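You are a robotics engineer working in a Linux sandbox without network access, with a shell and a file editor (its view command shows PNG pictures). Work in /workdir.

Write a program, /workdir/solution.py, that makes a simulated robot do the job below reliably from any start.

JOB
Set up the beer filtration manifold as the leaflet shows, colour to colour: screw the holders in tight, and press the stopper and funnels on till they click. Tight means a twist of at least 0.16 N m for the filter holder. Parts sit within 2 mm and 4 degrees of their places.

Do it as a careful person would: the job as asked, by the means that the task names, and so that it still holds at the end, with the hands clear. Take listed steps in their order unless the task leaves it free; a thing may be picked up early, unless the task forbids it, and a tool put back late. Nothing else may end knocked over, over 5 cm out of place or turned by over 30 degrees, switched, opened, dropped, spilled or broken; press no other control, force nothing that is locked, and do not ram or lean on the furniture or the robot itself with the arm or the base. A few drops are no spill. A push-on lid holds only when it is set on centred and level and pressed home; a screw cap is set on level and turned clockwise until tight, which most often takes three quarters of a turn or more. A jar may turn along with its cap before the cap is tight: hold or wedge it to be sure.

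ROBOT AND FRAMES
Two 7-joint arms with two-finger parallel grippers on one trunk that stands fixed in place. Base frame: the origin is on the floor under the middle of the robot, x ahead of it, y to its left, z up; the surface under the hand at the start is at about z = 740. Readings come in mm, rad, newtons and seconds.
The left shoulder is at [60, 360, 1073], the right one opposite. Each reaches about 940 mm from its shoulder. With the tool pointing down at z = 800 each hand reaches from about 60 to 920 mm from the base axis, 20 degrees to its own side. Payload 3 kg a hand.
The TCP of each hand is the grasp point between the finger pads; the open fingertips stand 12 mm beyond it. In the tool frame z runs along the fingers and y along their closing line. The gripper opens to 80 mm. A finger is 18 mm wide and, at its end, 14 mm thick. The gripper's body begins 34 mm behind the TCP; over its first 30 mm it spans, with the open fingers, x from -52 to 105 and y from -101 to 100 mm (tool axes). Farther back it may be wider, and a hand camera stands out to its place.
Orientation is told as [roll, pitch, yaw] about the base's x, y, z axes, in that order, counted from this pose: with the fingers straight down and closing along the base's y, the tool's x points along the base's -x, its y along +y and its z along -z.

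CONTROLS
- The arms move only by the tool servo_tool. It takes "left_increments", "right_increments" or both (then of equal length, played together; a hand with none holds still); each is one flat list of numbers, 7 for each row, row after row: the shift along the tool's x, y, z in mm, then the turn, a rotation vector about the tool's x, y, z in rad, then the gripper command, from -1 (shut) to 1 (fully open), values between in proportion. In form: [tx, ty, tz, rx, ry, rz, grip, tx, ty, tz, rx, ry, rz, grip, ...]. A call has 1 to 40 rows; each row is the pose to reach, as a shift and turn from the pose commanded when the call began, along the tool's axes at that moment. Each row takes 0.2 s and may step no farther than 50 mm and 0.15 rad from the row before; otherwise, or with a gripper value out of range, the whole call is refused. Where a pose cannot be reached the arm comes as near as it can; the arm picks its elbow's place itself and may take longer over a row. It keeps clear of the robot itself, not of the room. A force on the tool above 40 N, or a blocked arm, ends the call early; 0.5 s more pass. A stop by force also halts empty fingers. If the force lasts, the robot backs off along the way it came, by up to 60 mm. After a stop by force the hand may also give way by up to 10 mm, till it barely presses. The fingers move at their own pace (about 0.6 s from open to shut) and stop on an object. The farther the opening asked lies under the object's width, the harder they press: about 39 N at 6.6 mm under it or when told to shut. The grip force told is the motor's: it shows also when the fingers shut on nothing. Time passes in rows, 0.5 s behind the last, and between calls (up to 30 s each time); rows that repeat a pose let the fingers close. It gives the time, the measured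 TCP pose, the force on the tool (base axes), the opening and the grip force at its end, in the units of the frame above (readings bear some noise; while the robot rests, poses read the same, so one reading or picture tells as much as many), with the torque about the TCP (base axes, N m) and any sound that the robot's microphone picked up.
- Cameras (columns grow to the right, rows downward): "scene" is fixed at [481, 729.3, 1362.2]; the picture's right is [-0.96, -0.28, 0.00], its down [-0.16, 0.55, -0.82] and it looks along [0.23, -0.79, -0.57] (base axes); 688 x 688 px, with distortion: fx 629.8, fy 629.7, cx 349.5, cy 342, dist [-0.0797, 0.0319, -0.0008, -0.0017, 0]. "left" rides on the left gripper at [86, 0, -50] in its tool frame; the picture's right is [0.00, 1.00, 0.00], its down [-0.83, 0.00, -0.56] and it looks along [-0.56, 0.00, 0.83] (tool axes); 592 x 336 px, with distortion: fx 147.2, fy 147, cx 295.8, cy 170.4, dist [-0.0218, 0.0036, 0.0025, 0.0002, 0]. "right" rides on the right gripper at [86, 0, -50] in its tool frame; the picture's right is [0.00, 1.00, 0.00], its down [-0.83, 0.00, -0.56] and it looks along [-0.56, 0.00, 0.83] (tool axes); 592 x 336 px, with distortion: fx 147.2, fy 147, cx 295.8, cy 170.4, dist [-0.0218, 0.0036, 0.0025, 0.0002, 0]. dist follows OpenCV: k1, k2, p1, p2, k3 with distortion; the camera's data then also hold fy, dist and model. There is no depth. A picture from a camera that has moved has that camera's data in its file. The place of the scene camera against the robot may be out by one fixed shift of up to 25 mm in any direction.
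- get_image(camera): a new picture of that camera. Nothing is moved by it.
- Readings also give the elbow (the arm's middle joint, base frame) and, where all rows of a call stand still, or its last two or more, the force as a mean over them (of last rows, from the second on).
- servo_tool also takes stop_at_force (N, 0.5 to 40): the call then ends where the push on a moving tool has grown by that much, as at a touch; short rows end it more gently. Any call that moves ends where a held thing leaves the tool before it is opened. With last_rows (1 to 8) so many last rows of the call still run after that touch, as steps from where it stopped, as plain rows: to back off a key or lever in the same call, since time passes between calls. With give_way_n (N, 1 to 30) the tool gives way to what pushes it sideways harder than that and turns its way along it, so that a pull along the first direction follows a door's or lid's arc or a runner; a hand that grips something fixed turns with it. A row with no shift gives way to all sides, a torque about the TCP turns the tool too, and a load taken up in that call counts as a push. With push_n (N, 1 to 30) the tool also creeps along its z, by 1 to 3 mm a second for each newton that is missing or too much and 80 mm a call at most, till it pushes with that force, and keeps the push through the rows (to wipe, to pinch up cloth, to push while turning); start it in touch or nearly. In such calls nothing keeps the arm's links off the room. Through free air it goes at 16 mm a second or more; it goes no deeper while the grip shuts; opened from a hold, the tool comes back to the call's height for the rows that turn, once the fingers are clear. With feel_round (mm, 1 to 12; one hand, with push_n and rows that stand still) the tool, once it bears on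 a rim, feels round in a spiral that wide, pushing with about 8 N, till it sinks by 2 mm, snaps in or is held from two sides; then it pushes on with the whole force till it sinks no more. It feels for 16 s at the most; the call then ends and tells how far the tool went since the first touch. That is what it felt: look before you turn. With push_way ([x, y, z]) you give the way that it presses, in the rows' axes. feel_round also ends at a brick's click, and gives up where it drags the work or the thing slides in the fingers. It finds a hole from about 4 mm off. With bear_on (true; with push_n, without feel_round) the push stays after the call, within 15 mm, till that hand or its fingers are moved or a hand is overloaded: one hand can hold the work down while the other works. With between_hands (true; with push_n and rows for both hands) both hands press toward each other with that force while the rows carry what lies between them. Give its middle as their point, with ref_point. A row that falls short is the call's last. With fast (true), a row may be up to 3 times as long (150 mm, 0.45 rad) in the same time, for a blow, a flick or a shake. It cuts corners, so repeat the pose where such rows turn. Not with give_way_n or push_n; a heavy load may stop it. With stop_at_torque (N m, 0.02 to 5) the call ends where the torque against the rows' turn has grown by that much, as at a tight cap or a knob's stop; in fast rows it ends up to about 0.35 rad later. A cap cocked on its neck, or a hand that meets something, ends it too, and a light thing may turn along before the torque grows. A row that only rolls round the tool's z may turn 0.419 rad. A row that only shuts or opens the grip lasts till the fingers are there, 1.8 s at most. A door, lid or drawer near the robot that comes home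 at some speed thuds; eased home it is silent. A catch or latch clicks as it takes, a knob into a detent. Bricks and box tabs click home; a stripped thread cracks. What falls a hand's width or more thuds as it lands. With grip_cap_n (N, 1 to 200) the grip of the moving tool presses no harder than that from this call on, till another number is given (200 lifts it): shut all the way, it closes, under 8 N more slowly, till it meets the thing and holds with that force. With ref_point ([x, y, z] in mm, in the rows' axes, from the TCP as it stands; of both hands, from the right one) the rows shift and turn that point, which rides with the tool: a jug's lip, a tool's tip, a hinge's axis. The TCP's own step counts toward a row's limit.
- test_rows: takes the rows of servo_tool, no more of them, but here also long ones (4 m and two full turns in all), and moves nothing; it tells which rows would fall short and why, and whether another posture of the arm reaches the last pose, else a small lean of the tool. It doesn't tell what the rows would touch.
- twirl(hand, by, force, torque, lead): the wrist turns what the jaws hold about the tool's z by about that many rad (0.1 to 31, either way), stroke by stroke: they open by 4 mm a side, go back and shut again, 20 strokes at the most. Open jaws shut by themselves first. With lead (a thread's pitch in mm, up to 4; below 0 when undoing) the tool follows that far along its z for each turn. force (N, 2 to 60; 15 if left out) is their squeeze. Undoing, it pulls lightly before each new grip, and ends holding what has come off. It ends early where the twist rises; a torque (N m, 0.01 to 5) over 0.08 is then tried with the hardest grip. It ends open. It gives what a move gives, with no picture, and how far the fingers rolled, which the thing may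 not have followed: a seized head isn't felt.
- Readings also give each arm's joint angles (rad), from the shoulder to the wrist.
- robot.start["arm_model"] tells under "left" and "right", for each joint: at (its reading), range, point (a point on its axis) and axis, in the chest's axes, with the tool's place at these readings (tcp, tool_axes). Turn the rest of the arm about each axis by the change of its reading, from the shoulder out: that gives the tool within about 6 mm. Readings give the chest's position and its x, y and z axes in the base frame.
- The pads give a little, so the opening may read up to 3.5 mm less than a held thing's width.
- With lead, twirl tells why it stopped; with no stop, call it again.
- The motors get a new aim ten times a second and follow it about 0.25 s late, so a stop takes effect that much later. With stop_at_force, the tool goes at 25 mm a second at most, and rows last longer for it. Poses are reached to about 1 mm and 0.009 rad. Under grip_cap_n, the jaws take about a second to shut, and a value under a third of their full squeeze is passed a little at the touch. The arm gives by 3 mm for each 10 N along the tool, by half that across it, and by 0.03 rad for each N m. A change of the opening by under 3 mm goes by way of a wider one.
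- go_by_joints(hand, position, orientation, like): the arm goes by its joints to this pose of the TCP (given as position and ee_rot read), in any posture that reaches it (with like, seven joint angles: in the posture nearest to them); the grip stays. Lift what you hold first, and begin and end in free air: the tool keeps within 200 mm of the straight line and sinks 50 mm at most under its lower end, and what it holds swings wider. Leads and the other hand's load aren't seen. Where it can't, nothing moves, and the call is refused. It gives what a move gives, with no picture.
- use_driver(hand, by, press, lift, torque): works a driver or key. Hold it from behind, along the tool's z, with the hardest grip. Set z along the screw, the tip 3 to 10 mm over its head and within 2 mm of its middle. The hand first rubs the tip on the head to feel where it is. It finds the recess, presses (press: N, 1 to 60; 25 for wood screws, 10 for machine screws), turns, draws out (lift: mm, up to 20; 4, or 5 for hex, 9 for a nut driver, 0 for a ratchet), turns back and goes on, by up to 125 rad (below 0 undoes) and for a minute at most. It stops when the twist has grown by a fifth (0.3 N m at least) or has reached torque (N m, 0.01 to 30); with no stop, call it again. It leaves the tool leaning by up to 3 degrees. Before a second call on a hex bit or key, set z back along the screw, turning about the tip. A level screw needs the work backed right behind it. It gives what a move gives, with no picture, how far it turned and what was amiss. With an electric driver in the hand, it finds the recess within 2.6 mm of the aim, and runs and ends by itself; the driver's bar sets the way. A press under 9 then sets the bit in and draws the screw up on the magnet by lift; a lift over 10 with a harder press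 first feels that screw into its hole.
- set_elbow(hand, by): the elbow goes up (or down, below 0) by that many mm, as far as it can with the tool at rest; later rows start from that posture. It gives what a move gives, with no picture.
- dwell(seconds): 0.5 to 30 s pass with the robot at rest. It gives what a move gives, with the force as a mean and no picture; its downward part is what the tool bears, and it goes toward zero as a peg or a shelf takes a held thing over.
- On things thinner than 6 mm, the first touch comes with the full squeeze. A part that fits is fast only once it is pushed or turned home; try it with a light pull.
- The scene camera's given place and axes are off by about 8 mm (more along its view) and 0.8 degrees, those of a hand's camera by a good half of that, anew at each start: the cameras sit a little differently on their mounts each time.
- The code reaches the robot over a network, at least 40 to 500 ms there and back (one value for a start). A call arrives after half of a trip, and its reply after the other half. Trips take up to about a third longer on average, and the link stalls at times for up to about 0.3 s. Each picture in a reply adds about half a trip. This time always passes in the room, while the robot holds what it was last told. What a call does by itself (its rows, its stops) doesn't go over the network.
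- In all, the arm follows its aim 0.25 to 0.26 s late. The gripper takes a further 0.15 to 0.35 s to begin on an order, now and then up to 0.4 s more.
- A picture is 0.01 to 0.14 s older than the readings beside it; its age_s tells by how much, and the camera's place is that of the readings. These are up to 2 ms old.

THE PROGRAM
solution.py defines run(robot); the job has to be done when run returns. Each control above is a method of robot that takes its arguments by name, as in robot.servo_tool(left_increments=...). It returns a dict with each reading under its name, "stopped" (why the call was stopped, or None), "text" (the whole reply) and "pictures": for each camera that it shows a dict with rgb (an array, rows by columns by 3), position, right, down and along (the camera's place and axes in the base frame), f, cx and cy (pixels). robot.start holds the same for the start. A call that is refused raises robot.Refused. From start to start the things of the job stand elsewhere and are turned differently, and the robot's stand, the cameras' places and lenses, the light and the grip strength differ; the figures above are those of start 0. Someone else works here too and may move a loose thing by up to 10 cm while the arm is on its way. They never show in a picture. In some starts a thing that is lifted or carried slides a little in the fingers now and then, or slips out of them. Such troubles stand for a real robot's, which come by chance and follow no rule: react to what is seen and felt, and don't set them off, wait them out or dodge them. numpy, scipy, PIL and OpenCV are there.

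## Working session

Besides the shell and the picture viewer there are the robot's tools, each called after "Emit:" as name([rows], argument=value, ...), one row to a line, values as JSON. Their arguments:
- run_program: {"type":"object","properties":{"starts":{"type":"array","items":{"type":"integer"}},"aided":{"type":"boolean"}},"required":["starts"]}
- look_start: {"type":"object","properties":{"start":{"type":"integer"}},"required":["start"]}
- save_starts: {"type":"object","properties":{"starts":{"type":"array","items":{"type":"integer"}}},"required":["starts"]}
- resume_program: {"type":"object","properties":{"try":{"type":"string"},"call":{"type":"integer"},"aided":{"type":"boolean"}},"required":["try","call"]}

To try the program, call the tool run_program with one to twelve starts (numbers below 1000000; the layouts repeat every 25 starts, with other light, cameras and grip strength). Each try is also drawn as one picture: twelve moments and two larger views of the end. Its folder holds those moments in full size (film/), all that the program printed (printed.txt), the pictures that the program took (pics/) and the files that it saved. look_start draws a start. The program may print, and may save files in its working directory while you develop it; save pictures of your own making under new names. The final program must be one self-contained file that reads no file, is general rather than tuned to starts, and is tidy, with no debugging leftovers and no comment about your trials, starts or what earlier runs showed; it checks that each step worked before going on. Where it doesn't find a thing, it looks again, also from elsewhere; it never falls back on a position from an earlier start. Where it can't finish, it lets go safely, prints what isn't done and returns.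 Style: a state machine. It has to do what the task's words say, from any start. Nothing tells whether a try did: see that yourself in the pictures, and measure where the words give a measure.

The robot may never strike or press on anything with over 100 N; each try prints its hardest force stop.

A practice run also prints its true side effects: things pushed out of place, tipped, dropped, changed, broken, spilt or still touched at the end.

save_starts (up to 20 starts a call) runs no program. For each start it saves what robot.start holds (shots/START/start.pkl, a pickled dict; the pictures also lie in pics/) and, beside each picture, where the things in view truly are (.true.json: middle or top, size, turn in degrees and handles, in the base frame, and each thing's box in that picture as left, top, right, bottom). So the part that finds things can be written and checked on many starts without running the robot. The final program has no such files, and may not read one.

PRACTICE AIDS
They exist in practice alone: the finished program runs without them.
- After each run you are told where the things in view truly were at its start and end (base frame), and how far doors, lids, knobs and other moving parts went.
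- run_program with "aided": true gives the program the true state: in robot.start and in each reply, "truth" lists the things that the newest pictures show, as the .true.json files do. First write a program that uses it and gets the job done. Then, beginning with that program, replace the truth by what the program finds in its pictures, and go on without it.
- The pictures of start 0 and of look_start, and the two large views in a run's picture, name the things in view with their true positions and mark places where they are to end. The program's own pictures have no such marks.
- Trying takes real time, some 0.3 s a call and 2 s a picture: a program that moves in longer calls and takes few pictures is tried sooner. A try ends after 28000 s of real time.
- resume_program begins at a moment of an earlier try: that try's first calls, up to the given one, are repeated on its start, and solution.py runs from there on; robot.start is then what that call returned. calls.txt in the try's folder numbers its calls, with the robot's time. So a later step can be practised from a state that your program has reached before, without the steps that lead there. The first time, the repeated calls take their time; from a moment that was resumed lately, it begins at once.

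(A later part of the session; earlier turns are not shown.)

```bash
cd /workdir; ls; ls src dev runs; wc -l src/*; cat dev/build.sh; cat dev/p_cur.py
```

```text
dev
pics
runs
shots
solution.py
src
start0
dev:
a.png
b.png
ba.py
build.sh
c.png
cam.py
collector.py
ds.py
e3.py
exphead.py
f1.py
f2.py
f3.py
f4.py
layouts.py
lib0.py
lib1.py
mont.py
mounts.pkl
p1.py
p_cur.py
p_drop.py
p_fall.py
p_reach.py
rd.py
seat.py
src_v2
stat.py
t1.py
t10.py
t11.py
t2.py
t3.py
t4.py
t5.py
t6.py
t7.py
t8.py
t9.py
tail.py
u1.py
u2.py
u3.py
v1.py
v2.py
v3.py
v4.py
v5.py

runs:
003_start2
004_start0
005_start0
006_start1
007_start0
008_start0
009_start0
010_start0
011_start100
011_start101
011_start102
011_start105
011_start106
011_start108
011_start111
011_start113
011_start117
011_start118
011_start119
011_start123
012_start0
013_start1
013_start2
013_start3
013_start4
013_start5
013_start6
013_start7
013_start9
014_start10
014_start11
014_start12
014_start13
014_start14
014_start15
014_start16
014_start18
014_start19
014_start20
014_start21
014_start22
015_start22
016_start21
017_start10
017_start17
017_start8
018_start1
018_start2
018_start3
018_start4
018_start6
018_start7
019_start11
019_start12
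019_start14
019_start15
019_start16
019_start18
020_start0
021_start3
021_start4
022_start3
022_start4
022_start5
023_start3
023_start4
023_start5

src:
a_model.py
b_sight.py
c_move.py
d_job.py
  209 src/a_model.py
  421 src/b_sight.py
  275 src/c_move.py
  456 src/d_job.py
 1361 total
#!/bin/bash
# usage: build.sh [final] [extra patch file]
cd /workdir
{ cat src/a_model.py; echo; cat src/b_sight.py; echo; echo; cat src/c_move.py; echo; echo; cat src/d_job.py; } > solution.py
if [ "$1" != final ]; then
  echo "STATES_FOR_LOG='survey calibrate search choose aim pick lift carry inspect insert screw check recover give_up finish set_down unscrew choose_turn drag'.split()" >> solution.py
  cat dev/tail.py >> solution.py
  [ -n "$2" ] && cat "$2" >> solution.py
fi
python -c "import ast;ast.parse(open('solution.py').read())" && wc -l solution.py
# dev patch: drop parts on purpose after the lift, with a random side step
_rng = np.random.default_rng(int(time.time() * 1000) % 100000)
_lift0 = Job.lift; _dropped = []
def _lift(self):
    nxt = _lift0(self)
    key = (self.steps[0][0].name, self.steps[0][1])
    if self.port and self.part.kind.name in DROP and _dropped.count(key) < DROP[self.part.kind.name]:
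        _dropped.append(key); a = self.arm
        a.move(a.pose.shifted(np.r_[0, 0, _rng.uniform(*DZ)]), 15)
        d = (self.plan.goal - a.position) * [1, 1, 0]
        a.move(a.pose.shifted(d * _rng.uniform(*ALONG) + np.r_[_rng.uniform(-1, 1, 2) * SIDE, 0]), 15)
        a.set_fingers(self.part.kind.width + 8); a.set_fingers(0); a.reply['stopped'] = 'drop'
        t = _true(self.part.kind, a.position)
        _log('   DROPPED', self.part, a.position, t and (t['centre'], t['tilt'])); raise Trouble('dropped on purpose')
    return nxt
_lift.__name__ = 'lift'; Job.lift = _lift
DROP = {'holder': 1, 'stopper': 1, 'funnel': 1}; SIDE = 5; DZ = (75, 85); ALONG = (0.2, 0.5)
```

```bash
cd /workdir; cat src/a_model.py
```

```text
"""Sets up the beer filtration manifold as its leaflet shows.

The order is: holders, stopper, sintered discs, gaskets, funnels, lids. Lengths are in mm and
angles in rad, in the robot's base frame. Every part is round and is told by the middle of its top.
"""
from collections import namedtuple
from contextlib import suppress
from functools import cached_property
from itertools import product

import cv2
import numpy as np
from scipy.optimize import differential_evolution, least_squares
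from scipy.spatial.transform import Rotation

# ---------------------------------------------------------------------------- the things

BENCH = 740.0
PORT_TOP = BENCH + 72
PORTS = {"red": -95.0, "black": 0.0, "blue": 95.0}  # places along the manifold
STEEP = 0.7
UP = np.array([0.0, 0.0, 1.0])

# A circle round a thing's axis, z above its top. Its arc is in degrees from the side that faces
# the camera. A Look shows a colour there ("own": the thing's colour code); across an Edge the
# channel falls outward by about that step.
Look = namedtuple("Look", "r z arc colour")
Edge = namedtuple("Edge", "r z arc channel step")
ROUND, NEAR, FAR = (0, 180), (0, 70), (110, 180)

# rest and home: the top's height over the bench before and after fitting; entry: how far over home the
# part first meets its seat. width and depth: what the fingers take hold of, and how far under the top their
# tips go; pat: their opening to press on the top. squeeze and press are in N; lean is the tool's most tilt.
# A kind that can topple has a body: cylinders from the top down, each as (radius, lower end, colour).
Kind = namedtuple("Kind", "name radius height rest home entry width depth pat squeeze press lean looks edges body",
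                  defaults=[None])

PORT_LOOKS = [Look(18.5, -11, (0, 50), "own"), Look(15.3, 0, ROUND, "grey"), Look(6, -3, ROUND, "dim")]
PORT_EDGES = [Edge(12.5, -2.6, ROUND, "light", -0.25)]

HOLDER = Kind("holder", 23, 46, 52, 100, 18, 46, 15, 24, 200, 6, 0.35,
              [Look(23, -19, (0, 50), "own"), Look(19, 0, ROUND, "grey"), Look(10, -2, ROUND, "grey"),
               Look(28, -28, NEAR, "white")],
              [Edge(3.6, -2.7, ROUND, "light", -0.25), Edge(18.4, -1.0, FAR, "light", -0.3)],
              [(22.5, -11, "grey"), (23, -28, "own"), (12, -46, "grey")])
STOPPER = Kind("stopper", 16, 30, 30, 88, 14, 32, 12, 3, 200, 22, 0.35,
               [Look(11, 0, ROUND, "black"), Look(16, -9, NEAR, "black"), Look(23, -3, (70, 180), "bench")],
               [Edge(15.7, -0.6, (55, 180), "light", -0.25)],
               [(16, -16, "own"), (11, -30, "own")])
DISC = Kind("disc", 17.5, 7.5, 20.5, 104.6, 3, 35, 5.2, 3, 14, 5, 0.2,
            [Look(15, -1, ROUND, "mottled"), Look(10, -1, ROUND, "mottled"), Look(29, -4, ROUND, "plain")],
            [Edge(17.6, -0.7, (95, 180), "backing", -0.2), Edge(17.8, -6.0, (0, 85), "backing", -0.2)])
GASKET = Kind("gasket", 22.5, 5, 18, 105, 5, 45, 6, 38, 14, 5, 0.2,
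              [Look(20.3, -2, ROUND, "orange"), Look(9, -2, ROUND, "uncoloured")],
              [Edge(22.3, -0.1, (95, 180), "warm", 0.35), Edge(22.5, -3.5, (0, 85), "warm", 0.35),
               Edge(18.4, -4, (95, 180), "warm", -0.3), Edge(18, -0.8, (0, 85), "warm", -0.35)])
FUNNEL = Kind("funnel", 28, 78, 78, 171, 12, 53, 17, 38, 200, 22, 0.35,
              [Look(28, -69, NEAR, "own"), Look(26.5, -35, NEAR, "grey"), Look(23, -1, ROUND, "grey"),
               Look(36, -78, NEAR, "bench")],
              [Edge(27, -0.9, ROUND, "light", 0.17), Edge(24.2, -1, ROUND, "light", -0.15)],
              [(26.5, -60, "grey"), (28, -78, "own")])
LID = Kind("lid", 28, 25, 25, 189, 7, 13.5, 11, 3, 200, 8, 0.5,
           [Look(23, -14.5, ROUND, "white"), Look(13, -14.5, ROUND, "white"), Look(35, -16, ROUND, "bench")],
           [Edge(27.8, -14.6, (95, 180), "light", 0.3), Edge(28.1, -16.6, (0, 85), "light", 0.3)])

STEPS = [(HOLDER, "blue"), (HOLDER, "red"), (STOPPER, "black"), (DISC, "blue"), (DISC, "red"),
         (GASKET, "blue"), (GASKET, "red"), (FUNNEL, "blue"), (FUNNEL, "red"), (LID, "blue"), (LID, "red")]
PLAINEST_FIRST = (HOLDER, FUNNEL, GASKET, DISC, STOPPER, LID)
COLOUR_CODED = (HOLDER, FUNNEL)
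CLICKING = (STOPPER, FUNNEL)
LAID_ON = (DISC, GASKET, LID)  # held by their weight alone
ON_STANDS = (HOLDER, DISC, GASKET)  # on the socket block or on the drying board's rails
THREAD = 6  # how far a holder screws down
TIGHT = 0.24  # N m


class Part:
    """A part of the kit. Its top is None while its place isn't known; its port is set once it is fitted."""

    def __init__(self, kind, colour=None):
        self.kind, self.colour = kind, colour
        self.top = self.port = None
        self.axis = UP  # None while it may lie at any height and slant
        self.last_seen = self.stand = None
        self.fallen = False
        self.ruled_out = []

    def __str__(self):
        return f"{self.colour} {self.kind.name}" if self.colour else self.kind.name

    def suits(self, kind, colour):
        return self.kind is kind and self.colour in (None, colour)

    def lose(self):
        if self.top is not None:
            self.last_seen, self.top = self.top, None

    def doubt(self):
        self.fallen, self.axis, self.port = True, None, None
        if self.top is not None:
            self.last_seen = self.top

    @property
    def toppled(self):
        return self.axis is not None and self.axis[2] < 0.8

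    @property
    def upside_down(self):
        return self.toppled and self.axis[2] < -0.8

    @property
    def tilts(self):
        """The tilts of the tool against the part's axis that are worth trying, the best first."""
        if self.upside_down:
            return [-2.3, 2.6] if self.kind.height - self.depth < 34 else []
        if self.toppled:
            return [sign * size for size in np.arange(0.4, 1.25, 0.1) for sign in (-1, 1)]
        return [tilt for tilt in (0, -0.1, 0.1, -0.2, 0.2, -0.35, 0.35, -0.5, 0.5) if abs(tilt) <= self.kind.lean]

    @property
    def depth(self):
        """A part that has left its stand leaves no room for the fingertips under it."""
        return min(self.kind.depth, self.kind.height - 1.3) if self.fallen else self.kind.depth

    @property
    def post(self):
        if self.toppled:
            middle, size = self.top - self.axis * self.kind.height / 2, self.kind.radius + self.kind.height / 5
            return np.r_[middle[:2], size, middle[2] + size]
        return np.r_[self.top[:2], self.kind.radius, self.top[2]]


# ---------------------------------------------------------------------------- geometry

def unit(v):
    return v / np.maximum(np.linalg.norm(v, axis=-1, keepdims=True), 1e-9)


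def soft(x):
    """A soft step from 0 at x = -1 to 1 at x = 1."""
    return np.clip(0.5 + 0.5 * x, 0, 1)


def lattice(*axes):
    return np.stack(np.meshgrid(*axes, indexing="ij"), -1).reshape(-1, len(axes)).astype(float)


def spokes(angles):
    """Level unit vectors at these headings."""
    return np.stack([np.cos(angles), np.sin(angles), np.zeros_like(angles)], -1)


def heading(v):
    return np.arctan2(v[..., 1], v[..., 0])


def arc_angles(arc, count):
    half = np.radians(arc[0] + (np.arange(count) + 0.5) * (arc[1] - arc[0]) / count)
    return np.r_[-half, half]


def tool_axes(yaw, tilt, roll=0.0):
    return Rotation.from_euler("xyz", [roll, tilt, yaw]).as_matrix() * [-1, 1, -1]


def upright_frame(axis):
    """The least turn that takes the vertical to this axis."""
    return Rotation.align_vectors([axis], [UP])[0].as_matrix()


def gaps(points, posts):
    """How far each point is from the nearest of the posts: upright cylinders (x, y, radius, top)."""
    low, high = points.min(0), points.max(0)
    margin = posts[:, 2:3] + 30
    near = ((posts[:, :2] > low[:2] - margin) & (posts[:, :2] < high[:2] + margin)).all(1)
    posts = posts[near & (posts[:, 3] > low[2] - 30)]
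    beside = np.hypot(points[:, :1] - posts[:, 0], points[:, 1:2] - posts[:, 1]) - posts[:, 2]
    return np.maximum(beside, points[:, 2:] - posts[:, 3]).min(1, initial=30.0)


def finger_outline(width, side):
    """The corners of one finger's pad and of its link, in the tool frame."""
    inner = side * width / 2
    pad = lattice((-9, 9), (inner, inner + side * 14), (12, -7))
    return pad, np.vstack([pad[1::2], lattice((-11, 11), (inner + side * 18, inner + side * 38), (-34,))])


def hand_outline(width):
    """Points on the underside of the gripper, its camera and the wrist, in the tool frame."""
    across = np.linspace(-102, 102, 18)
    pieces = [lattice((-21, 0, 21), across, (-34,)), lattice((-25, 25), across, (-62,)),
              lattice((-30, 30), across, (-95,)), lattice((-52, -40), (-16, 0, 16), (-47, -82)),
              lattice((72, 90, 110), (-14, 14), (-44, -84)), lattice((40, 55), (-7, 7), (-70,)),
              48 * spokes(np.linspace(0, 2 * np.pi, 16)) - 108 * UP, lattice((-25, 25), (65, 88), (-108,))]
    for side in (-1, 1):
        pad, link = finger_outline(width, side)
        pieces += [pad, (pad[:4] + pad[4:]) / 2, (link[:4] + link[4:]) / 2]
    return np.vstack(pieces)


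def grip_offset(depth, tilt, toppled):
    """Where a part's top lies in the frame of a tool that holds it this deep, tilted against the part's axis."""
    up = tool_axes(0, tilt)[2]
    if toppled:
        return 4 * UP + depth * up
    tip = np.array([-np.clip(17 * up[0], -5, 5), 0, 12])
    return tip + up * (depth - (9 - abs(tip[0])) * abs(up[0]))
```

```bash
cd /workdir; cat src/b_sight.py
```

```text
# ---------------------------------------------------------------------------- seeing

def camera_axes(shot):
    u, _, v = np.linalg.svd(np.column_stack([shot["right"], shot["down"], shot["along"]]))
    return u @ v


class Mount:
    """Where a hand's camera really sits: its shift from the TCP and its turn, in its given axes."""

    def __init__(self, shot, tcp):
        self.given = np.r_[(shot["position"] - tcp) @ camera_axes(shot), 0, 0, 0]
        self.adopt(self.given)

    def adopt(self, values):
        self.shift, self.turn = values[:3], Rotation.from_rotvec(values[3:6]).as_matrix()

    def calibrate(self, sightings, middle, bearing):
        """Makes sightings (picture, place along the manifold, point) agree; gives the manifold's middle and bearing."""
        pictures, places, points = zip(*sightings)
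        rays = np.array([unit((point - pic.origin) @ pic.axes) for pic, point in zip(pictures, points)])
        tcps, axes = np.array([pic.tcp for pic in pictures]), np.array([pic.given_axes for pic in pictures])
        start = np.r_[self.given, middle, bearing]
        spread = np.r_[np.repeat([6, 0.008], 3), 20, 20, 0.1]

        def misfit(x):
            self.adopt(x)
            marks = np.r_[x[6:8], 0] + np.outer(places, spokes(x[8])) + np.array(points) * UP
            seen = (np.einsum("ni,nij->nj", marks - tcps, axes) - self.shift) @ self.turn
            return np.r_[(unit(seen) - rays).ravel() / 0.001, (x - start) / spread]

        best = least_squares(misfit, start, loss="soft_l1", x_scale=spread).x
        self.adopt(best)
        return best[6:8], best[8], np.median(abs(misfit(best)[:-9]))


class Picture:
    """A hand camera's picture. Its colours are told against the green of the bench."""

    def __init__(self, shot, mount, tcp, tool, width):
        self.shot, self.mount, self.given_axes = shot, mount, camera_axes(shot)
        self.tcp, self.tool, self.width = tcp, tool, width

    @property
    def origin(self):
        return self.tcp + self.given_axes @ self.mount.shift

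    @property
    def axes(self):
        return self.given_axes @ self.mount.turn

    @cached_property
    def maps(self):
        rgb = cv2.GaussianBlur(self.shot["rgb"].astype(np.float32), (0, 0), 0.6)
        log = np.log(rgb + 6)
        tone = np.dstack([log[..., 0] - log[..., 1], log[..., 2] - log[..., 1], log.mean(2)])
        bench = np.median(tone[(tone[..., 0] < -0.06) & (tone[..., 1] < 0.03) & (tone[..., 2] > 3.4)], axis=0)
        red, blue, light = np.moveaxis(tone - bench, 2, 0)
        greyness, tint = 0.87 * red + 0.49 * blue, np.hypot(red - 0.16, blue - 0.09)
        uncoloured = soft((0.33 - tint) / 0.06)
        black = uncoloured * soft((-0.75 - light) / 0.15)
        grey = soft((0.22 - tint) / 0.05) * soft((greyness - 0.085) / 0.03) * (1 - black)
        shade = cv2.dilate(light, np.ones((15, 15))) - light
        mottled = grey * soft((shade - 0.27) / 0.12)
        green = soft((0.085 - greyness) / 0.03) * soft((0.16 - np.hypot(red, blue)) / 0.04) * (1 - black)
        backing = cv2.morphologyEx(light, cv2.MORPH_OPEN, cv2.getStructuringElement(cv2.MORPH_ELLIPSE, (5, 5))) + 0.4 * green
        return {"light": rgb.mean(2) / np.exp(bench[2]), "warm": (rgb[..., 0] - rgb[..., 2]) / np.exp(bench[2]),
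                "bench": green, "backing": backing, "grey": grey, "white": grey * soft((light + 0.1) / 0.12), "black": black,
                "rubber": uncoloured * soft((greyness - 0.08) / 0.03) * soft((-0.45 - light) / 0.15),
                "dim": soft((shade - 0.3) / 0.1), "uncoloured": uncoloured,
                "mottled": mottled, "plain": uncoloured * (1 - mottled) * (1 - black),
                "red": soft((red - 0.55) / 0.15) * soft((blue + 0.2) / 0.1), "blue": soft((blue - red - 0.45) / 0.2),
                "orange": soft((-0.2 - blue) / 0.15) * soft((red - 0.3) / 0.1)}

    def project(self, points):
        x, y, z = np.float32(self.axes.T @ (points - self.origin).reshape(-1, 3).T)
        depth = np.maximum(z, 0.3 * np.sqrt(x * x + y * y) + 1e-6)
        x, y = x / depth, y / depth
        k1, k2, p1, p2, k3 = map(float, self.shot["dist"])
        r2 = x * x + y * y
        gain = 1 + r2 * (k1 + r2 * (k2 + r2 * k3)) + 2 * (p1 * y + p2 * x)
        pixels = [self.shot["f"] * (x * gain + p2 * r2) + self.shot["cx"], self.shot["fy"] * (y * gain + p1 * r2) + self.shot["cy"]]
        return np.float32(np.stack(pixels, -1)).reshape(*points.shape[:-1], 2)

    def veil(self, posts=()):
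        """An image that is NaN where the hand or one of the posts shows, and 0 elsewhere."""
        hand = [lattice((-21, 21), (-104, 104), (-34, -48)), *finger_outline(self.width, 1), *finger_outline(self.width, -1)]
        outlines = [self.project(self.tcp + piece @ self.tool.T) for piece in hand]
        if len(posts):
            circle = spokes(np.linspace(0, 2 * np.pi, 14, endpoint=False))
            tops = posts[:, None, [0, 1, 3]] + posts[:, None, 2:3] * circle
            feet = tops * [1, 1, 0] + BENCH * UP
            outlines += list(self.project(np.hstack([tops, feet])))
        covered = np.zeros(self.shot["rgb"].shape[:2], np.uint8)
        for outline in outlines:
            cv2.fillConvexPoly(covered, cv2.convexHull(outline.round().astype(np.int32)), 1)
        return np.where(cv2.dilate(covered, np.ones((3, 3))), np.float32("nan"), np.float32(0))

    def sample(self, image, points):
        """The image's values at these points (rows of points), NaN outside it."""
        pixels = self.project(points).reshape(-1, points.shape[-2], 2)
        values = [cv2.remap(image, pixels[k:k + 30000], None, cv2.INTER_LINEAR, borderValue=np.nan)
                  for k in range(0, len(pixels), 30000)]
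        return np.vstack(values).reshape(points.shape[:-1])

    def likeness(self, looks, colour, tops, veil):
        """How much a thing with these looks seems to stand at each of the tops, and how well it would show."""
        sight = self.origin - tops
        weight = np.minimum(1, (250 / np.linalg.norm(sight, axis=1)) ** 2)
        if looks[0].colour == "own":
            weight *= np.hypot(sight[:, 0], sight[:, 1]) > looks[0].r + 0.25 * sight[:, 2]
        facing, score = np.exp(1j * heading(sight)), np.ones(len(tops))
        shares = []
        for look in looks:
            rim = look.r * facing[:, None] * np.exp(1j * arc_angles(look.arc, 6))
            points = tops[:, None] + np.stack([rim.real, rim.imag, np.full(rim.shape, look.z)], -1)
            values = self.sample(self.maps[colour if look.colour == "own" else look.colour] + veil, points)
            shown = np.isfinite(values).sum(1)
            score *= np.minimum(1, (np.nansum(values, 1) + 0.1) / (0.85 * shown + 0.1))
            shares.append(shown / values.shape[1])
        return score, weight * shares[0] * np.mean(shares, 0)

    def fit(self, edges, top, reach, posts=(), axis=UP):
        """Shifts a thing across its axis, by up to reach, onto its edges. Gives its top and the share that agrees."""
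        frame, veil = upright_frame(axis), self.veil(posts)
        images = [self.maps[edge.channel] + veil for edge in edges]
        span = max(0.7, 0.9 * np.linalg.norm(self.origin - top) / self.shot["f"])
        facing = heading((self.origin - top) @ frame)
        normals = [spokes(facing + arc_angles(edge.arc, (edge.arc[1] - edge.arc[0]) // 5)) for edge in edges]

        def contrast(shift, outward):
            steps = []
            for edge, normal, image in zip(edges, normals, images):
                inside, outside = (self.sample(image, top + (shift + edge.z * UP + (edge.r + outward + side) * normal) @ frame.T)
                                   for side in (-span, span))
                steps.append((inside - outside) / edge.step)
            return np.concatenate(steps, -1)

        shifts = lattice(*2 * [np.arange(-reach, reach + 0.1, 0.8)], (0,))
        top = top + frame @ shifts[np.nansum(np.tanh(contrast(shifts[:, None], 0)), 1).argmax()]
        design = np.vstack(normals) + UP
        outward = np.linspace(-1.6, 1.6, 17) * span
        for _ in range(2):
            profile = contrast(0, outward[:, None, None])
            shown = np.isfinite(profile).all(0)
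            profile = np.where(shown, profile, 0)
            peak = np.maximum(profile - 0.7 * profile.max(0), 0) + 1e-9
            offset = outward @ peak / peak.sum(0)
            trust = np.clip(profile.max(0), 0, 1) * (abs(outward[profile.argmax(0)]) < outward[-1])
            change = np.zeros(3)
            for _ in range(6):
                weight = trust / (1 + ((offset - design @ change) / (0.5 * span)) ** 2)
                change = np.linalg.solve(design.T @ (design * weight[:, None]) + np.diag([0.1, 0.1, 4]),
                                         design.T @ (weight * offset))
            top = top + frame[:, :2] @ change[:2]
        return top, weight.sum() / max(shown.sum(), 0.6 * len(shown))


def triangulate(pictures, edges, top, reach, posts, axis):
    """How well the pictures agree on a thing with this axis near top, and where its top is."""
    tops, shares = zip(*(pic.fit(edges, top, reach, posts, axis) for pic in pictures))
    rays = unit(np.array(tops) - [pic.origin for pic in pictures])
    across = [share ** 2 * (np.eye(3) - np.outer(ray, ray)) + 1e-4 * np.eye(3) for ray, share in zip(rays, shares)]
    top = np.linalg.solve(sum(across), sum(a @ t for a, t in zip(across, tops)))
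    misses = np.linalg.norm(np.cross(tops - top, rays), axis=1)
    return np.mean(shares / (1 + (misses / 2) ** 2)), top


def find_pose(pictures, edges, top, posts):
    """The agreement, top and axis of a thing near top that may lie at any height, slanted by up to 35 degrees."""
    slope, best = np.zeros(2), None
    for step, count, reach in [(0.22, 2, 14), (0.1, 1, 3), (0.05, 1, 2)]:
        slopes = slope + step * lattice(*2 * [np.arange(-count, count + 1)])
        trials = [(*triangulate(pictures, edges, top, reach, posts, unit(np.r_[s, 1])), s) for s in slopes]
        best, top, slope = max(trials, key=lambda trial: trial[0])
    return best, top, unit(np.r_[slope * (np.linalg.norm(slope) > 0.08), 1])


def first_hits(body, origins, rays, tops, axes):
    """For each pose of a body and each ray, the index of the cylinder that the ray meets first, or -1."""
    start = origins - tops[:, None]
    height, climb = np.einsum("nrj,nj->nr", start, axes), axes @ rays.T + 1e-6
    a, b, c = 1.0001 - climb ** 2, (start * rays).sum(2) - height * climb, (start ** 2).sum(2) - height ** 2
    entries, upper = [np.full(a.shape, 1e5)], 0
    for radius, lower, _ in body:
        half = np.sqrt(np.maximum(b * b - a * (c - radius ** 2), 0))
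        ends = (upper - height) / climb, (lower - height) / climb
        near, far = np.maximum((-b - half) / a, np.minimum(*ends)), np.minimum((half - b) / a, np.maximum(*ends))
        entries.append(np.where(near < far, near, np.inf))
        upper = lower
    return np.argmin(entries, 0) - 1


def fit_body(pictures, part, spot, posts):
    """The agreement, top and axis of a part near this spot that may lie any way up, told from its patches of colour."""
    body, height = part.kind.body, part.kind.height
    reach = 12 + 0.35 * height
    grid = lattice(*2 * [np.linspace(-1, 1, 36) * (0.6 * height + reach)])
    seen = []
    for pic in pictures:
        points, veil = spot + grid @ upright_frame(unit(pic.origin - spot))[:, :2].T, pic.veil(posts)
        colours = [pic.sample(pic.maps[name] + veil, points) for name in (part.colour or "rubber", "grey")]
        seen.append(np.column_stack([np.tile(pic.origin, (len(points), 1)), unit(points - pic.origin), *colours]))
    seen = np.float32(np.vstack(seen))
    origins, rays, (own, grey) = (lambda rows: (rows[:, :3], rows[:, 3:6], rows[:, 6:].T))(seen[np.isfinite(seen).all(1)])
    rims = [(radius, z) for (radius, lower, _), (_, upper, _) in zip(body, [(0, 0, 0), *body]) for z in (upper, lower)]
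    is_own, is_grey = (np.array([colour == name for *_, colour in body] + [False]) for name in ("own", "grey"))

    def pose(x, y, lift, bearing, slant):
        level = spokes(bearing) * np.sin(slant)[..., None]
        drop = (np.stack([np.sin(slant), -np.cos(slant)], -1) @ np.transpose(rims)).max(-1)
        top = np.stack([spot[0] + x, spot[1] + y, BENCH + lift + drop], -1) + level * height / 2
        return top, level + np.cos(slant)[..., None] * UP

    def cost(x):
        hits = first_hits(body, origins, rays, *map(np.float32, pose(*x)))
        both = is_own[hits] @ own
        overlap = both / (is_own[hits].sum(1) + own.sum() - both + 5)
        return 0.01 * np.sqrt(x[2]) - overlap * (0.3 + 0.7 * (is_grey[hits] @ grey + 1) / (is_grey[hits].sum(1) + 1))

    fits = [differential_evolution(cost, [(-reach, reach), (-reach, reach), (0, 30), (-4, 4), slants], popsize=12, maxiter=45,
                                   tol=0, seed=0, polish=False, updating="deferred", vectorized=True)
            for slants in [(0, 0.8), (0.8, 2.3), (2.3, np.pi)]]
    best = min(fits, key=lambda fit: fit.fun)
    return -best.fun, *pose(*best.x)


def locate(pictures, looks, colour, z, area, posts=(), slack=0):
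    """The likeliest tops at height z within the area (x0, x1, y0, y1), as (score, top), the best first."""
    cell = 4
    xs, ys = np.arange(*area[:2], cell), np.arange(*area[2:], cell)
    tops = lattice(xs, ys, (z,)).reshape(len(xs), len(ys), 3)
    veils = [pic.veil(posts) for pic in pictures]
    total, weights, hints = np.zeros((3, len(xs), len(ys)))
    for pic, veil in zip(pictures, veils):
        plane = pic.sample(pic.maps[colour if looks[0].colour == "own" else looks[0].colour] + veil, tops + looks[0].z * UP)
        hints += cv2.dilate(np.uint8(plane > 0.5), np.ones((2 * int((looks[0].r + slack) / cell) + 3,) * 2))
    live = hints >= min(2, len(pictures))
    if not live.any():
        return []
    for pic, veil in zip(pictures, veils):
        score, weight = np.zeros((2, len(xs), len(ys)))
        score[live], weight[live] = pic.likeness(looks, colour, tops[live], veil)
        total += weight * cv2.dilate(score * (weight > 0.03), np.ones((2 * (slack // cell) + 1,) * 2))
        weights += weight
    total = cv2.GaussianBlur(total / (weights + 0.15), (0, 0), 0.6 + slack / 8)
    found = []
    while len(found) < 6 and total.max() > 0.12:
        top = tops[np.unravel_index(total.argmax(), total.shape)]
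        found.append((total.max(), top))
        total[np.linalg.norm(tops - top, axis=2) < 36] = 0
    return found


class Bench:
    """What is known to stand on the bench."""

    AREA = (220, 960, -680, 680)

    def __init__(self):
        self.middle = self.bearing = None
        self.parts = [Part(kind, colour if kind in COLOUR_CODED else None) for kind, colour in STEPS]
        self.leaflet = np.zeros((0, 4))

    @property
    def along(self):
        return spokes(self.bearing)[:2]

    @property
    def back(self):
        """The level direction across the manifold, away from the robot."""
        across = np.array([self.along[1], -self.along[0]])
        return across * np.sign(across[0])

    def over(self, port, z):
        return np.r_[self.middle + PORTS[port] * self.along, z]

    def manifold(self):
        rows = [(s, 0, 17, 50) for s in np.linspace(-114, 114, 20)]
        rows += [(s, 0, 19, PORT_TOP - BENCH) for s in PORTS.values()]
        rows += [(s, t, 10, 60) for s in (-122, 122) for t in (-14, 0, 14)]
        rows += [(s, t, 13, 6) for s in (-110, 110) for t in (-40, -25, 25, 40)]
        rows += [(s, 0, 8, 42) for s in (-156, -146, -136, 134)]
        s, t, radius, height = np.array(rows, float).T
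        return np.column_stack([self.middle + np.outer(s, self.along) + np.outer(t, self.back), radius, BENCH + height])

    @property
    def loose(self):
        return [part for part in self.parts if not part.port]

    def things(self, without=()):
        """The manifold and the parts as posts."""
        return np.vstack([self.manifold(), *(part.post for part in self.parts if part.top is not None and part not in without)])

    def beside(self, part):
        """The things that might hide the part: those that aren't under it."""
        posts = self.things(without=[part])
        under = (np.linalg.norm(posts[:, :2] - part.top[:2], axis=1) < 8) | (posts[:, 3] < part.top[2] - 10)
        return posts[~under]

    def stands(self):
        """The socket block and the drying board with its rails as posts, told from the parts that they bore."""
        holders, discs, gaskets = ([part.stand for part in self.parts if part.kind is kind and part.stand is not None]
                                   for kind in ON_STANDS)
        posts = [(*place, 43, BENCH + 24) for place in holders]
        if discs and len(gaskets) == 2:
            across = unit(gaskets[1] - gaskets[0])
            along = np.array([across[1], -across[0]])
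            along *= np.sign(along @ (discs[0] - gaskets[0]))
            board, rails = lattice(np.linspace(-27, 97, 9), np.linspace(-72, 72, 10)), lattice(np.arange(-27, 98, 5), (-42, 42))
            for places, radius, height in [(board, 11, 2.5), (rails, 6, 9.5)]:
                posts += [(*place, radius, BENCH + height) for place in np.mean(gaskets, 0) + places @ [along, across]]
        return np.array(posts).reshape(-1, 4)

    def posts(self, without=()):
        """All that the hand has to keep clear of."""
        return np.vstack([self.things(without), self.stands(), self.leaflet])

    def free_spots(self, part):
        """Places in front of the manifold to set the part down on, the best first."""
        offsets = lattice(np.arange(-300, 301, 30), (-130, -165, -200))
        spots = self.middle + offsets @ [self.along, self.back]
        posts = self.posts(without=[part])
        room = (np.linalg.norm(spots[:, None] - posts[:, :2], axis=2) - posts[:, 2]).min(1)
        order = np.argsort(0.1 * np.linalg.norm(spots - part.top[:2], axis=1) - np.minimum(room, 110))
        z = BENCH + (part.kind.radius if part.upside_down else part.kind.height)
        return [np.r_[spots[k], z] for k in order[:12] if room[k] > part.kind.radius + 20]

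    def find_ports(self, pictures):
        """Looks for a red and a blue port at the manifold's length from each other."""
        reds, blues = (locate(pictures, PORT_LOOKS, colour, PORT_TOP, self.AREA, slack=8) for colour in ("red", "blue"))
        pairs = [(a * b, red, blue) for (a, red), (b, blue) in product(reds, blues)
                 if abs(np.linalg.norm(red - blue) - (PORTS["blue"] - PORTS["red"])) < 20]
        if pairs:
            _, red, blue = max(pairs, key=lambda pair: pair[0])
            self.middle, self.bearing = (red + blue)[:2] / 2, heading(blue - red)
        return bool(pairs)

    def calibrate(self, pictures):
        """Fits one hand's camera mount and the manifold's place to close pictures of the ports."""
        for reach, count in [(18, 1), (12, 2), (8, 3), (8, len(pictures)), (2, len(pictures))]:
            sightings, misfit = [], np.inf
            for pic, port in product(pictures[:count], PORTS):
                top, share = pic.fit(PORT_EDGES, self.over(port, PORT_TOP), reach)
                if share > 0.55 and unit(pic.origin - top)[2] > STEEP:
                    sightings.append((pic, PORTS[port], top + PORT_EDGES[0].z * UP))
            if sightings:
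                self.middle, self.bearing, misfit = pictures[0].mount.calibrate(sightings, self.middle, self.bearing)
        return len(sightings) >= 8 and misfit < 1.5

    def find_part(self, part, pictures):
        """Sets the top of a part that shows in these pictures."""
        kind, others = part.kind, self.things()
        area = (*self.AREA[:2], self.middle[1] - 580, self.middle[1] + 580)
        hiding = others if kind in ON_STANDS or part.fallen else np.vstack([others, self.stands()])
        z = BENCH + ((kind.rest + kind.height) / 2 if part.fallen else kind.rest)
        found = locate(pictures, kind.looks, part.colour, z, area, hiding, 4 * part.fallen)
        if part.fallen and kind.body:
            found += locate(pictures, [Look(4, 0, ROUND, part.colour or "rubber")], None, BENCH + 25, area, hiding, 8)
        gaskets = [other.stand for other in self.parts if other.kind is GASKET and other.stand is not None]
        for score, top in found:
            spot = np.r_[top[:2], BENCH + 25]
            free = gaps(top[None] * [1, 1, 0], others)[0] > (0 if part.fallen else kind.radius - 12)
            free &= part.last_seen is None or gaps(spot[None], self.leaflet)[0] > 0
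            by_gasket = any(abs(np.linalg.norm(top[:2] - place) - 70) < 15 for place in gaskets)
            new = sum(np.linalg.norm(top[:2] - place[:2]) < 15 for place in part.ruled_out) < 2
            if score < 0.25 or not free or not new or (kind is DISC and not by_gasket and part.last_seen is None):
                continue
            if part.fallen and kind.body:
                nearest = sorted(pictures, key=lambda pic: np.linalg.norm(pic.origin - top))[:3]
                agreement, end, axis = fit_body(nearest, part, spot, others)
                if agreement < (0.35 if axis[2] < 0.8 else 0.12):
                    part.ruled_out.append(top)
                    continue
                top = end - axis * kind.height / 2
                top[2] += max(kind.radius, axis[2] * kind.height / 2)
            self.settle(part, top)
            return

    def settle(self, part, top):
        part.top = top
        if part.kind in ON_STANDS and not part.fallen:
            part.stand = top[:2]

    def take_stock(self, pictures):
        """Looks in these pictures for each part whose place isn't known; gives those still missing."""
        for part in sorted(self.parts, key=lambda part: (part.fallen, PLAINEST_FIRST.index(part.kind))):
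            if part.top is None:
                self.find_part(part, pictures)
        return [part for part in self.parts if part.top is None]

    def update(self, pic, but):
        """Corrects the places of the loose parts that the picture shows closely, and forgets those that are gone."""
        for part in self.loose:
            if part is but or part.fallen or part.top is None or np.linalg.norm(pic.origin - part.top) > 220:
                continue
            others = self.beside(part)
            top, share = pic.fit(part.kind.edges, part.top, 6, others)
            (score,), (weight,) = pic.likeness(part.kind.looks, part.colour, top[None], pic.veil(others))
            if weight > 0.6 and share > 0.6:
                self.settle(part, top)
            elif weight > 0.6 and share < 0.2 and score < 0.1:
                part.lose()

    def find_leaflet(self, pictures):
        """Models the wide pale patch behind the manifold as a slope that rises from its front edge."""
        cell = 12
        behind, beside = np.arange(40, 440, cell), np.arange(-480, 480, cell)
        places = self.middle + lattice(behind, beside) @ np.array([self.back, self.along])
        points = np.column_stack([places, np.full(len(places), BENCH)]).reshape(len(behind), -1, 3)
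        bench, pale = np.zeros((2, *points.shape[:2]))
        for pic in pictures:
            veil = pic.veil(np.vstack([self.things(), self.stands()]))
            bench += np.nan_to_num(pic.sample(pic.maps["bench"] + veil, points))
            pale += np.nan_to_num(pic.sample(pic.maps["grey"] + veil, points))
        patch = cv2.morphologyEx(np.uint8(pale > 2 * bench + 0.5), cv2.MORPH_OPEN, np.ones((5, 9)))
        rise = np.cumsum(np.maximum.accumulate(patch, axis=0), axis=0).ravel() * cell * 1.45
        posts = np.column_stack([places, np.full(len(places), 0.75 * cell), BENCH + rise])
        self.leaflet = posts[(rise > 0) & (rise < 300)]
```

```bash
cd /workdir; cat src/c_move.py
```

```text
# ---------------------------------------------------------------------------- moving

class Trouble(Exception):
    """Something went otherwise than planned; the step can be tried again."""


class Pose(namedtuple("Pose", "position yaw tilt")):
    """A pose of the TCP. The tool tilts only about its closing line; yaw counts whole turns of the wrist."""

    @property
    def axes(self):
        return tool_axes(self.yaw, self.tilt)

    def shifted(self, shift):
        return self._replace(position=self.position + shift)

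    def at_least(self, z):
        return self.shifted(max(0, z - self.position[2]) * UP)

    def toward(self, other, share):
        return Pose(*(a + share * (b - a) for a, b in zip(self, other)))

    def apart(self, other):
        """The distance and the angle to the other pose."""
        return np.linalg.norm(other.position - self.position), np.hypot(other.yaw - self.yaw, other.tilt - self.tilt)

    def steps_to(self, other):
        distance, angle = self.apart(other)
        return [self.toward(other, u) for u in np.linspace(0, 1, int(max(distance / 20, angle / 0.2)) + 2)]


def holding(offset, top, yaw, tilt):
    """The pose that brings the point at this offset in the tool frame to top."""
    return Pose(top - tool_axes(yaw, tilt) @ offset, yaw, tilt)


class Arm:
    """One arm with its gripper and its camera."""

    WRIST, WRIST_OFFSET, SPAN = 207, 88, 706

    def __init__(self, robot, side):
        self.robot, self.side, self.reply = robot, side, robot.start
        self.sign = 1 if side == "left" else -1
        self.shoulder = np.array([60.0, 360 * self.sign, 1073])
        self.park = Pose(np.array([420.0, 430 * self.sign, 1000]), 0.0, 0.2)
        self.mount = Mount(robot.start["pictures"][side], self.position)
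        self.opening = 80.0

    def read(self, name):
        return np.array(self.reply[f"{self.side}_{name}"], float)

    @property
    def position(self):
        return self.read("position")

    @property
    def width(self):
        return float(self.read("grip_width"))

    @property
    def angles(self):
        """Yaw, tilt and roll, with the whole turns of the yaw taken from the last joint."""
        roll, tilt, yaw = self.read("ee_rot")
        wound = heading(self.position - self.shoulder) + self.sign * self.read("joint angles")[6]
        return np.array([yaw + 2 * np.pi * np.round((wound - yaw) / (2 * np.pi)), tilt, roll])

    @property
    def pose(self):
        return Pose(self.position, *self.angles[:2])

    def yaws(self, point, through=0.0):
        """The yaws that the wrist can take over this point, in steps through that one, and how far each is from an easy one."""
        ahead, yaws = heading(point - self.shoulder), through + np.pi / 20 * np.arange(-60, 61)
        yaws = yaws[abs(self.sign * (yaws - ahead) + 0.8) < 2.4]
        return zip(yaws, abs(yaws - ahead / 2))

    def stretch(self, pose):
        """How far the wrist would be from the shoulder."""
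        fingers = pose.axes[:, 2]
        wrist = pose.position - self.WRIST * fingers - self.shoulder
        return np.hypot(wrist @ fingers, np.linalg.norm(np.cross(wrist, fingers)) - self.WRIST_OFFSET)

    def reaches(self, pose):
        return self.stretch(pose) < self.SPAN and self.sign * pose.position[1] > -270

    def within_reach(self, pose):
        """The pose, drawn in toward the shoulder as far as it has to be."""
        while self.stretch(pose) > self.SPAN:
            pose = pose.shifted(10 * unit((self.shoulder - pose.position) * [1, 1, 0]))
        return pose

    def outline(self, pose, hand):
        """The hand's points at this pose, with the underside of the forearm."""
        axes = pose.axes
        wrist = pose.position - self.WRIST * axes[:, 2]
        inward = unit(self.shoulder - wrist)
        forearm = lattice((40, 80, 130, 190, 250), (-40, 0, 40), (-58,)) @ [inward, np.cross(UP, inward), UP]
        return np.vstack([pose.position + hand @ axes.T, wrist + forearm])

    def increments(self, rows):
        return {f"{self.side}_increments": [float(value) for row in rows for value in (*row, self.opening / 40 - 1)]}

    def row(self, position, angles):
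        """The shift and turn from the measured pose to this one."""
        axes = tool_axes(*self.angles)
        return np.r_[(position - self.position) @ axes, Rotation.from_matrix(axes.T @ tool_axes(*angles)).as_rotvec()]

    def manages(self, *poses):
        """Whether the joints really take the hand down to each of these poses in turn."""
        way = [self.pose] + [pose.at_least(z) for pose in poses for z in (SAFE_Z + 70, 0, SAFE_Z + 70)]
        steps = [a.toward(b, u) for a, b in zip(way, way[1:]) for u in (0.25, 0.5, 0.75, 1)]
        reply = self.robot.test_rows(**self.increments(self.row(step.position, step[1:]) for step in steps))
        return not reply.get(f"{self.side} hand would fall short")

    def servo(self, rows, **options):
        self.reply = self.robot.servo_tool(**self.increments(rows), **options)

    def glide(self, goal, pace):
        """One call in a straight line from the measured pose, with a soft start and end."""
        start, turn = self.angles, np.r_[goal.yaw, goal.tilt, 0] - self.angles
        shift = goal.position - self.position
        count = int(np.ceil(max(np.linalg.norm(shift) / pace, np.linalg.norm(turn) / 0.13, 1e-3)))
        speed = np.r_[0.3, 0.7, np.ones(count - 1), 0.7, 0.3, 0] if count > 1 else np.ones(1)
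        self.servo([self.row(self.position + u * shift, start + u * turn) for u in np.cumsum(speed) / speed.sum()])

    def move(self, goal, pace=40):
        """Goes in a straight line through free air."""
        for _ in range(6):
            distance, angle = self.pose.apart(goal)
            if distance < 3 and angle < 0.025:
                return
            self.glide(self.pose.toward(goal, 1 / max(1, angle / 2.6, distance / (34 * pace))), pace)
            if self.reply["stopped"]:
                raise Trouble(f"the {self.side} arm was stopped: {self.reply['stopped']}")
        raise Trouble(f"the {self.side} arm can't get to its place")

    def align(self, goal):
        """Takes out the error in the level directions and in the angles; the last bit by halves, as the joints have play."""
        for _ in range(4):
            now = self.pose
            error = (goal.position - now.position) * [1, 1, 0]
            if np.linalg.norm(error) < 0.6 and abs(self.angles - [goal.yaw, goal.tilt, 0]).max() < 0.012:
                break
            self.glide(goal._replace(position=now.position + error * (0.5 if np.linalg.norm(error) < 1.5 else 0.8)), 5)

    def feel(self, z, pace, force):
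        """Goes straight down or up to z; tells whether it was stopped on the way, as by that force."""
        way = (z - self.position[2]) * tool_axes(*self.angles)[2]
        count = int(np.clip(np.ceil(np.linalg.norm(way) / pace), 1, 40))
        self.servo([np.r_[way * (k + 1) / count, 0, 0, 0] for k in range(count)], stop_at_force=force)
        return bool(self.reply["stopped"])

    def press(self, z, force):
        """Goes down slowly until it pushes with that force, or a little past z; tells whether it clicked."""
        self.feel(z - 2.5 - 0.3 * force, 0.7, force)
        return self.clicked

    def feel_round(self, force):
        """Lets what the hand holds find its seat under this push; tells whether it clicked."""
        down = -tool_axes(*self.angles)[2]
        self.servo(np.zeros((2, 6)), push_n=force, feel_round=4, push_way=[float(value) for value in down])
        return self.clicked

    @property
    def clicked(self):
        return any(line.startswith("heard") and ("snap" in line or "click" in line) for line in self.reply["text"].splitlines())

    def set_fingers(self, opening, **options):
        if options or abs(opening - self.width) > 1.5:
            self.opening = opening
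            self.servo(np.zeros((3, 6)), **options)

    def rest(self):
        """Waits until the arm stands still."""
        for _ in range(4):
            before = self.position
            self.reply = self.robot.dwell(seconds=0.5)
            if np.linalg.norm(self.position - before) < 0.3:
                break

    def look(self):
        self.rest()
        shot = self.robot.get_image(camera=self.side)["pictures"][self.side]
        return Picture(shot, self.mount, self.position, tool_axes(*self.angles), self.width)


# ---------------------------------------------------------------------------- planning

Plan = namedtuple("Plan", "cost arm part goal tilt pick place")
CAMERA = np.array([86.0, 0, -50])  # in the tool frame
ON_SIDE = np.array([0.98, 0, -0.2])  # the axis at which a part that was upside down is put back
FINGER_ROOM = 14  # how much wider than a part the fingers open
SAFE_Z = BENCH + 90  # over every loose part, wherever it may have got to


def best_grip(arm, part, top, axis, tilt, posts, banned=()):
    """The cheapest (cost, pose) from which the arm holds the part, tilted against its axis, or None."""
    hand, offset = hand_outline(part.kind.width + FINGER_ROOM), grip_offset(part.depth, tilt, part.toppled)
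    under = (np.linalg.norm(posts[:, :2] - top[:2], axis=1) < 8) & (posts[:, 3] > PORT_TOP - 30)
    posts, best = posts[~under], None
    for yaw, twist in sorted(arm.yaws(top, heading(axis)), key=lambda pair: pair[1]):
        if best and best[0] < 3 * twist:
            break
        ahead, aside, up = tool_axes(yaw, 0).T @ axis * [-1, 1, -1]
        pose = holding(offset, top, yaw, np.angle(np.exp(1j * tilt) * (up + 1j * ahead)))
        if abs(aside) > 0.07 or abs(pose.tilt) > 1.25 or any(side == arm.side and abs(yaw - bad) < 0.3 for side, bad in banned):
            continue
        if arm.reaches(pose) and arm.reaches(pose.shifted(60 * UP).at_least(BENCH + 150)):
            points = arm.outline(pose, hand)
            room = gaps(points, posts).min()
            cost = 3 * twist + 3 * max(0, 8 - room) + 0.15 * max(0, arm.stretch(pose) - 670)
            if room > 3 and points[:, 2].min() > BENCH + (1.5 if part.toppled else 0.2) and (best is None or cost < best[0]):
                best = cost, pose
    return best


def plan_transfer(arms, part, goal, posts, banned=(), tilts=None):
    """The cheapest Plan for one arm to bring the part's top to goal, upright or else on its side; or None."""
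    plans = []
    for tilt, arm in product(tilts or part.tilts, arms):
        distance = 0.01 * abs(part.top[1] - arm.shoulder[1])
        if any(plan.cost < 30 * abs(tilt) + distance for plan in plans):
            continue
        place = best_grip(arm, part, goal, ON_SIDE if part.upside_down else UP, tilt, posts)
        pick = place and best_grip(arm, part, part.top, part.axis, tilt, posts, banned)
        if pick:
            cost = 30 * max(abs(pick[1].tilt), abs(place[1].tilt)) + distance + pick[0] + place[0]
            plans.append(Plan(cost, arm, part, goal, tilt, pick[1], place[1]))
    return cheapest(plans)


def cheapest(plans):
    return min(filter(None, plans), key=lambda plan: plan.cost, default=None)


def plan_view(arm, kind, top, yaw, posts, standoff=45):
    """A pose near this yaw from which the arm's camera sees a part at top closely and wholly."""
    hand = hand_outline(arm.opening)
    rim = top + kind.radius * spokes(np.linspace(0, 2 * np.pi, 10, endpoint=False)) - min(kind.height, 12) * UP
    choices = [(2 * abs(turn - yaw) + 0.06 * lift + 0.05 * more + 10 * abs(tilt), turn, lift, more, tilt)
               for (turn, _), lift, more, tilt in product(arm.yaws(top), (0, 40, 90), (0, 40), (0, -0.25))]
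    best = None
    for cost, turn, lift, more, tilt in sorted(choices):
        if best and best[0] < cost:
            break
        height = max(SAFE_Z + 65, top[2] + 100) + lift
        camera = np.r_[top[:2], height] - (standoff + more) * spokes(turn)
        pose = holding(CAMERA, camera, turn, tilt).at_least(SAFE_Z + 15)
        if arm.reaches(pose) and gaps(arm.outline(pose, hand), posts).min() > 10:
            rays = rim + np.linspace(0.05, 1, 16)[:, None, None] * (camera - rim)
            others = posts[np.linalg.norm(posts[:, :2] - top[:2], axis=1) > 2]
            cost += 20 * (gaps(rays.reshape(-1, 3), others).reshape(16, -1).min(0) < 1).mean()
            if best is None or cost < best[0]:
                best = cost, pose
    if best is None:
        raise Trouble(f"there is no view of the {kind.name}")
    return best[1]


def plan_way(arm, goal, hand, posts):
    """Poses that lead to over goal: up and across, if need be by way of a point nearer the robot."""
    start = arm.pose
    for inward, z in product((0, 130), np.arange(SAFE_Z + 15, 1050, 20)):
        way = [start.at_least(z), goal.at_least(z)]
        if inward:
            way.insert(1, way[0].toward(way[1], 0.5).shifted([-inward, 0, 0]))
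        poses = [pose for a, b in zip(way, way[1:]) for pose in a.steps_to(b)]
        outlines = (arm.outline(pose, hand) for pose in poses)
        if all(points[:, 2].min() > SAFE_Z and gaps(points, posts).min() > 9 for points in outlines):
            if max(map(arm.stretch, poses)) < arm.SPAN + 9:
                return way
    raise Trouble(f"there is no free way for the {arm.side} hand")
```

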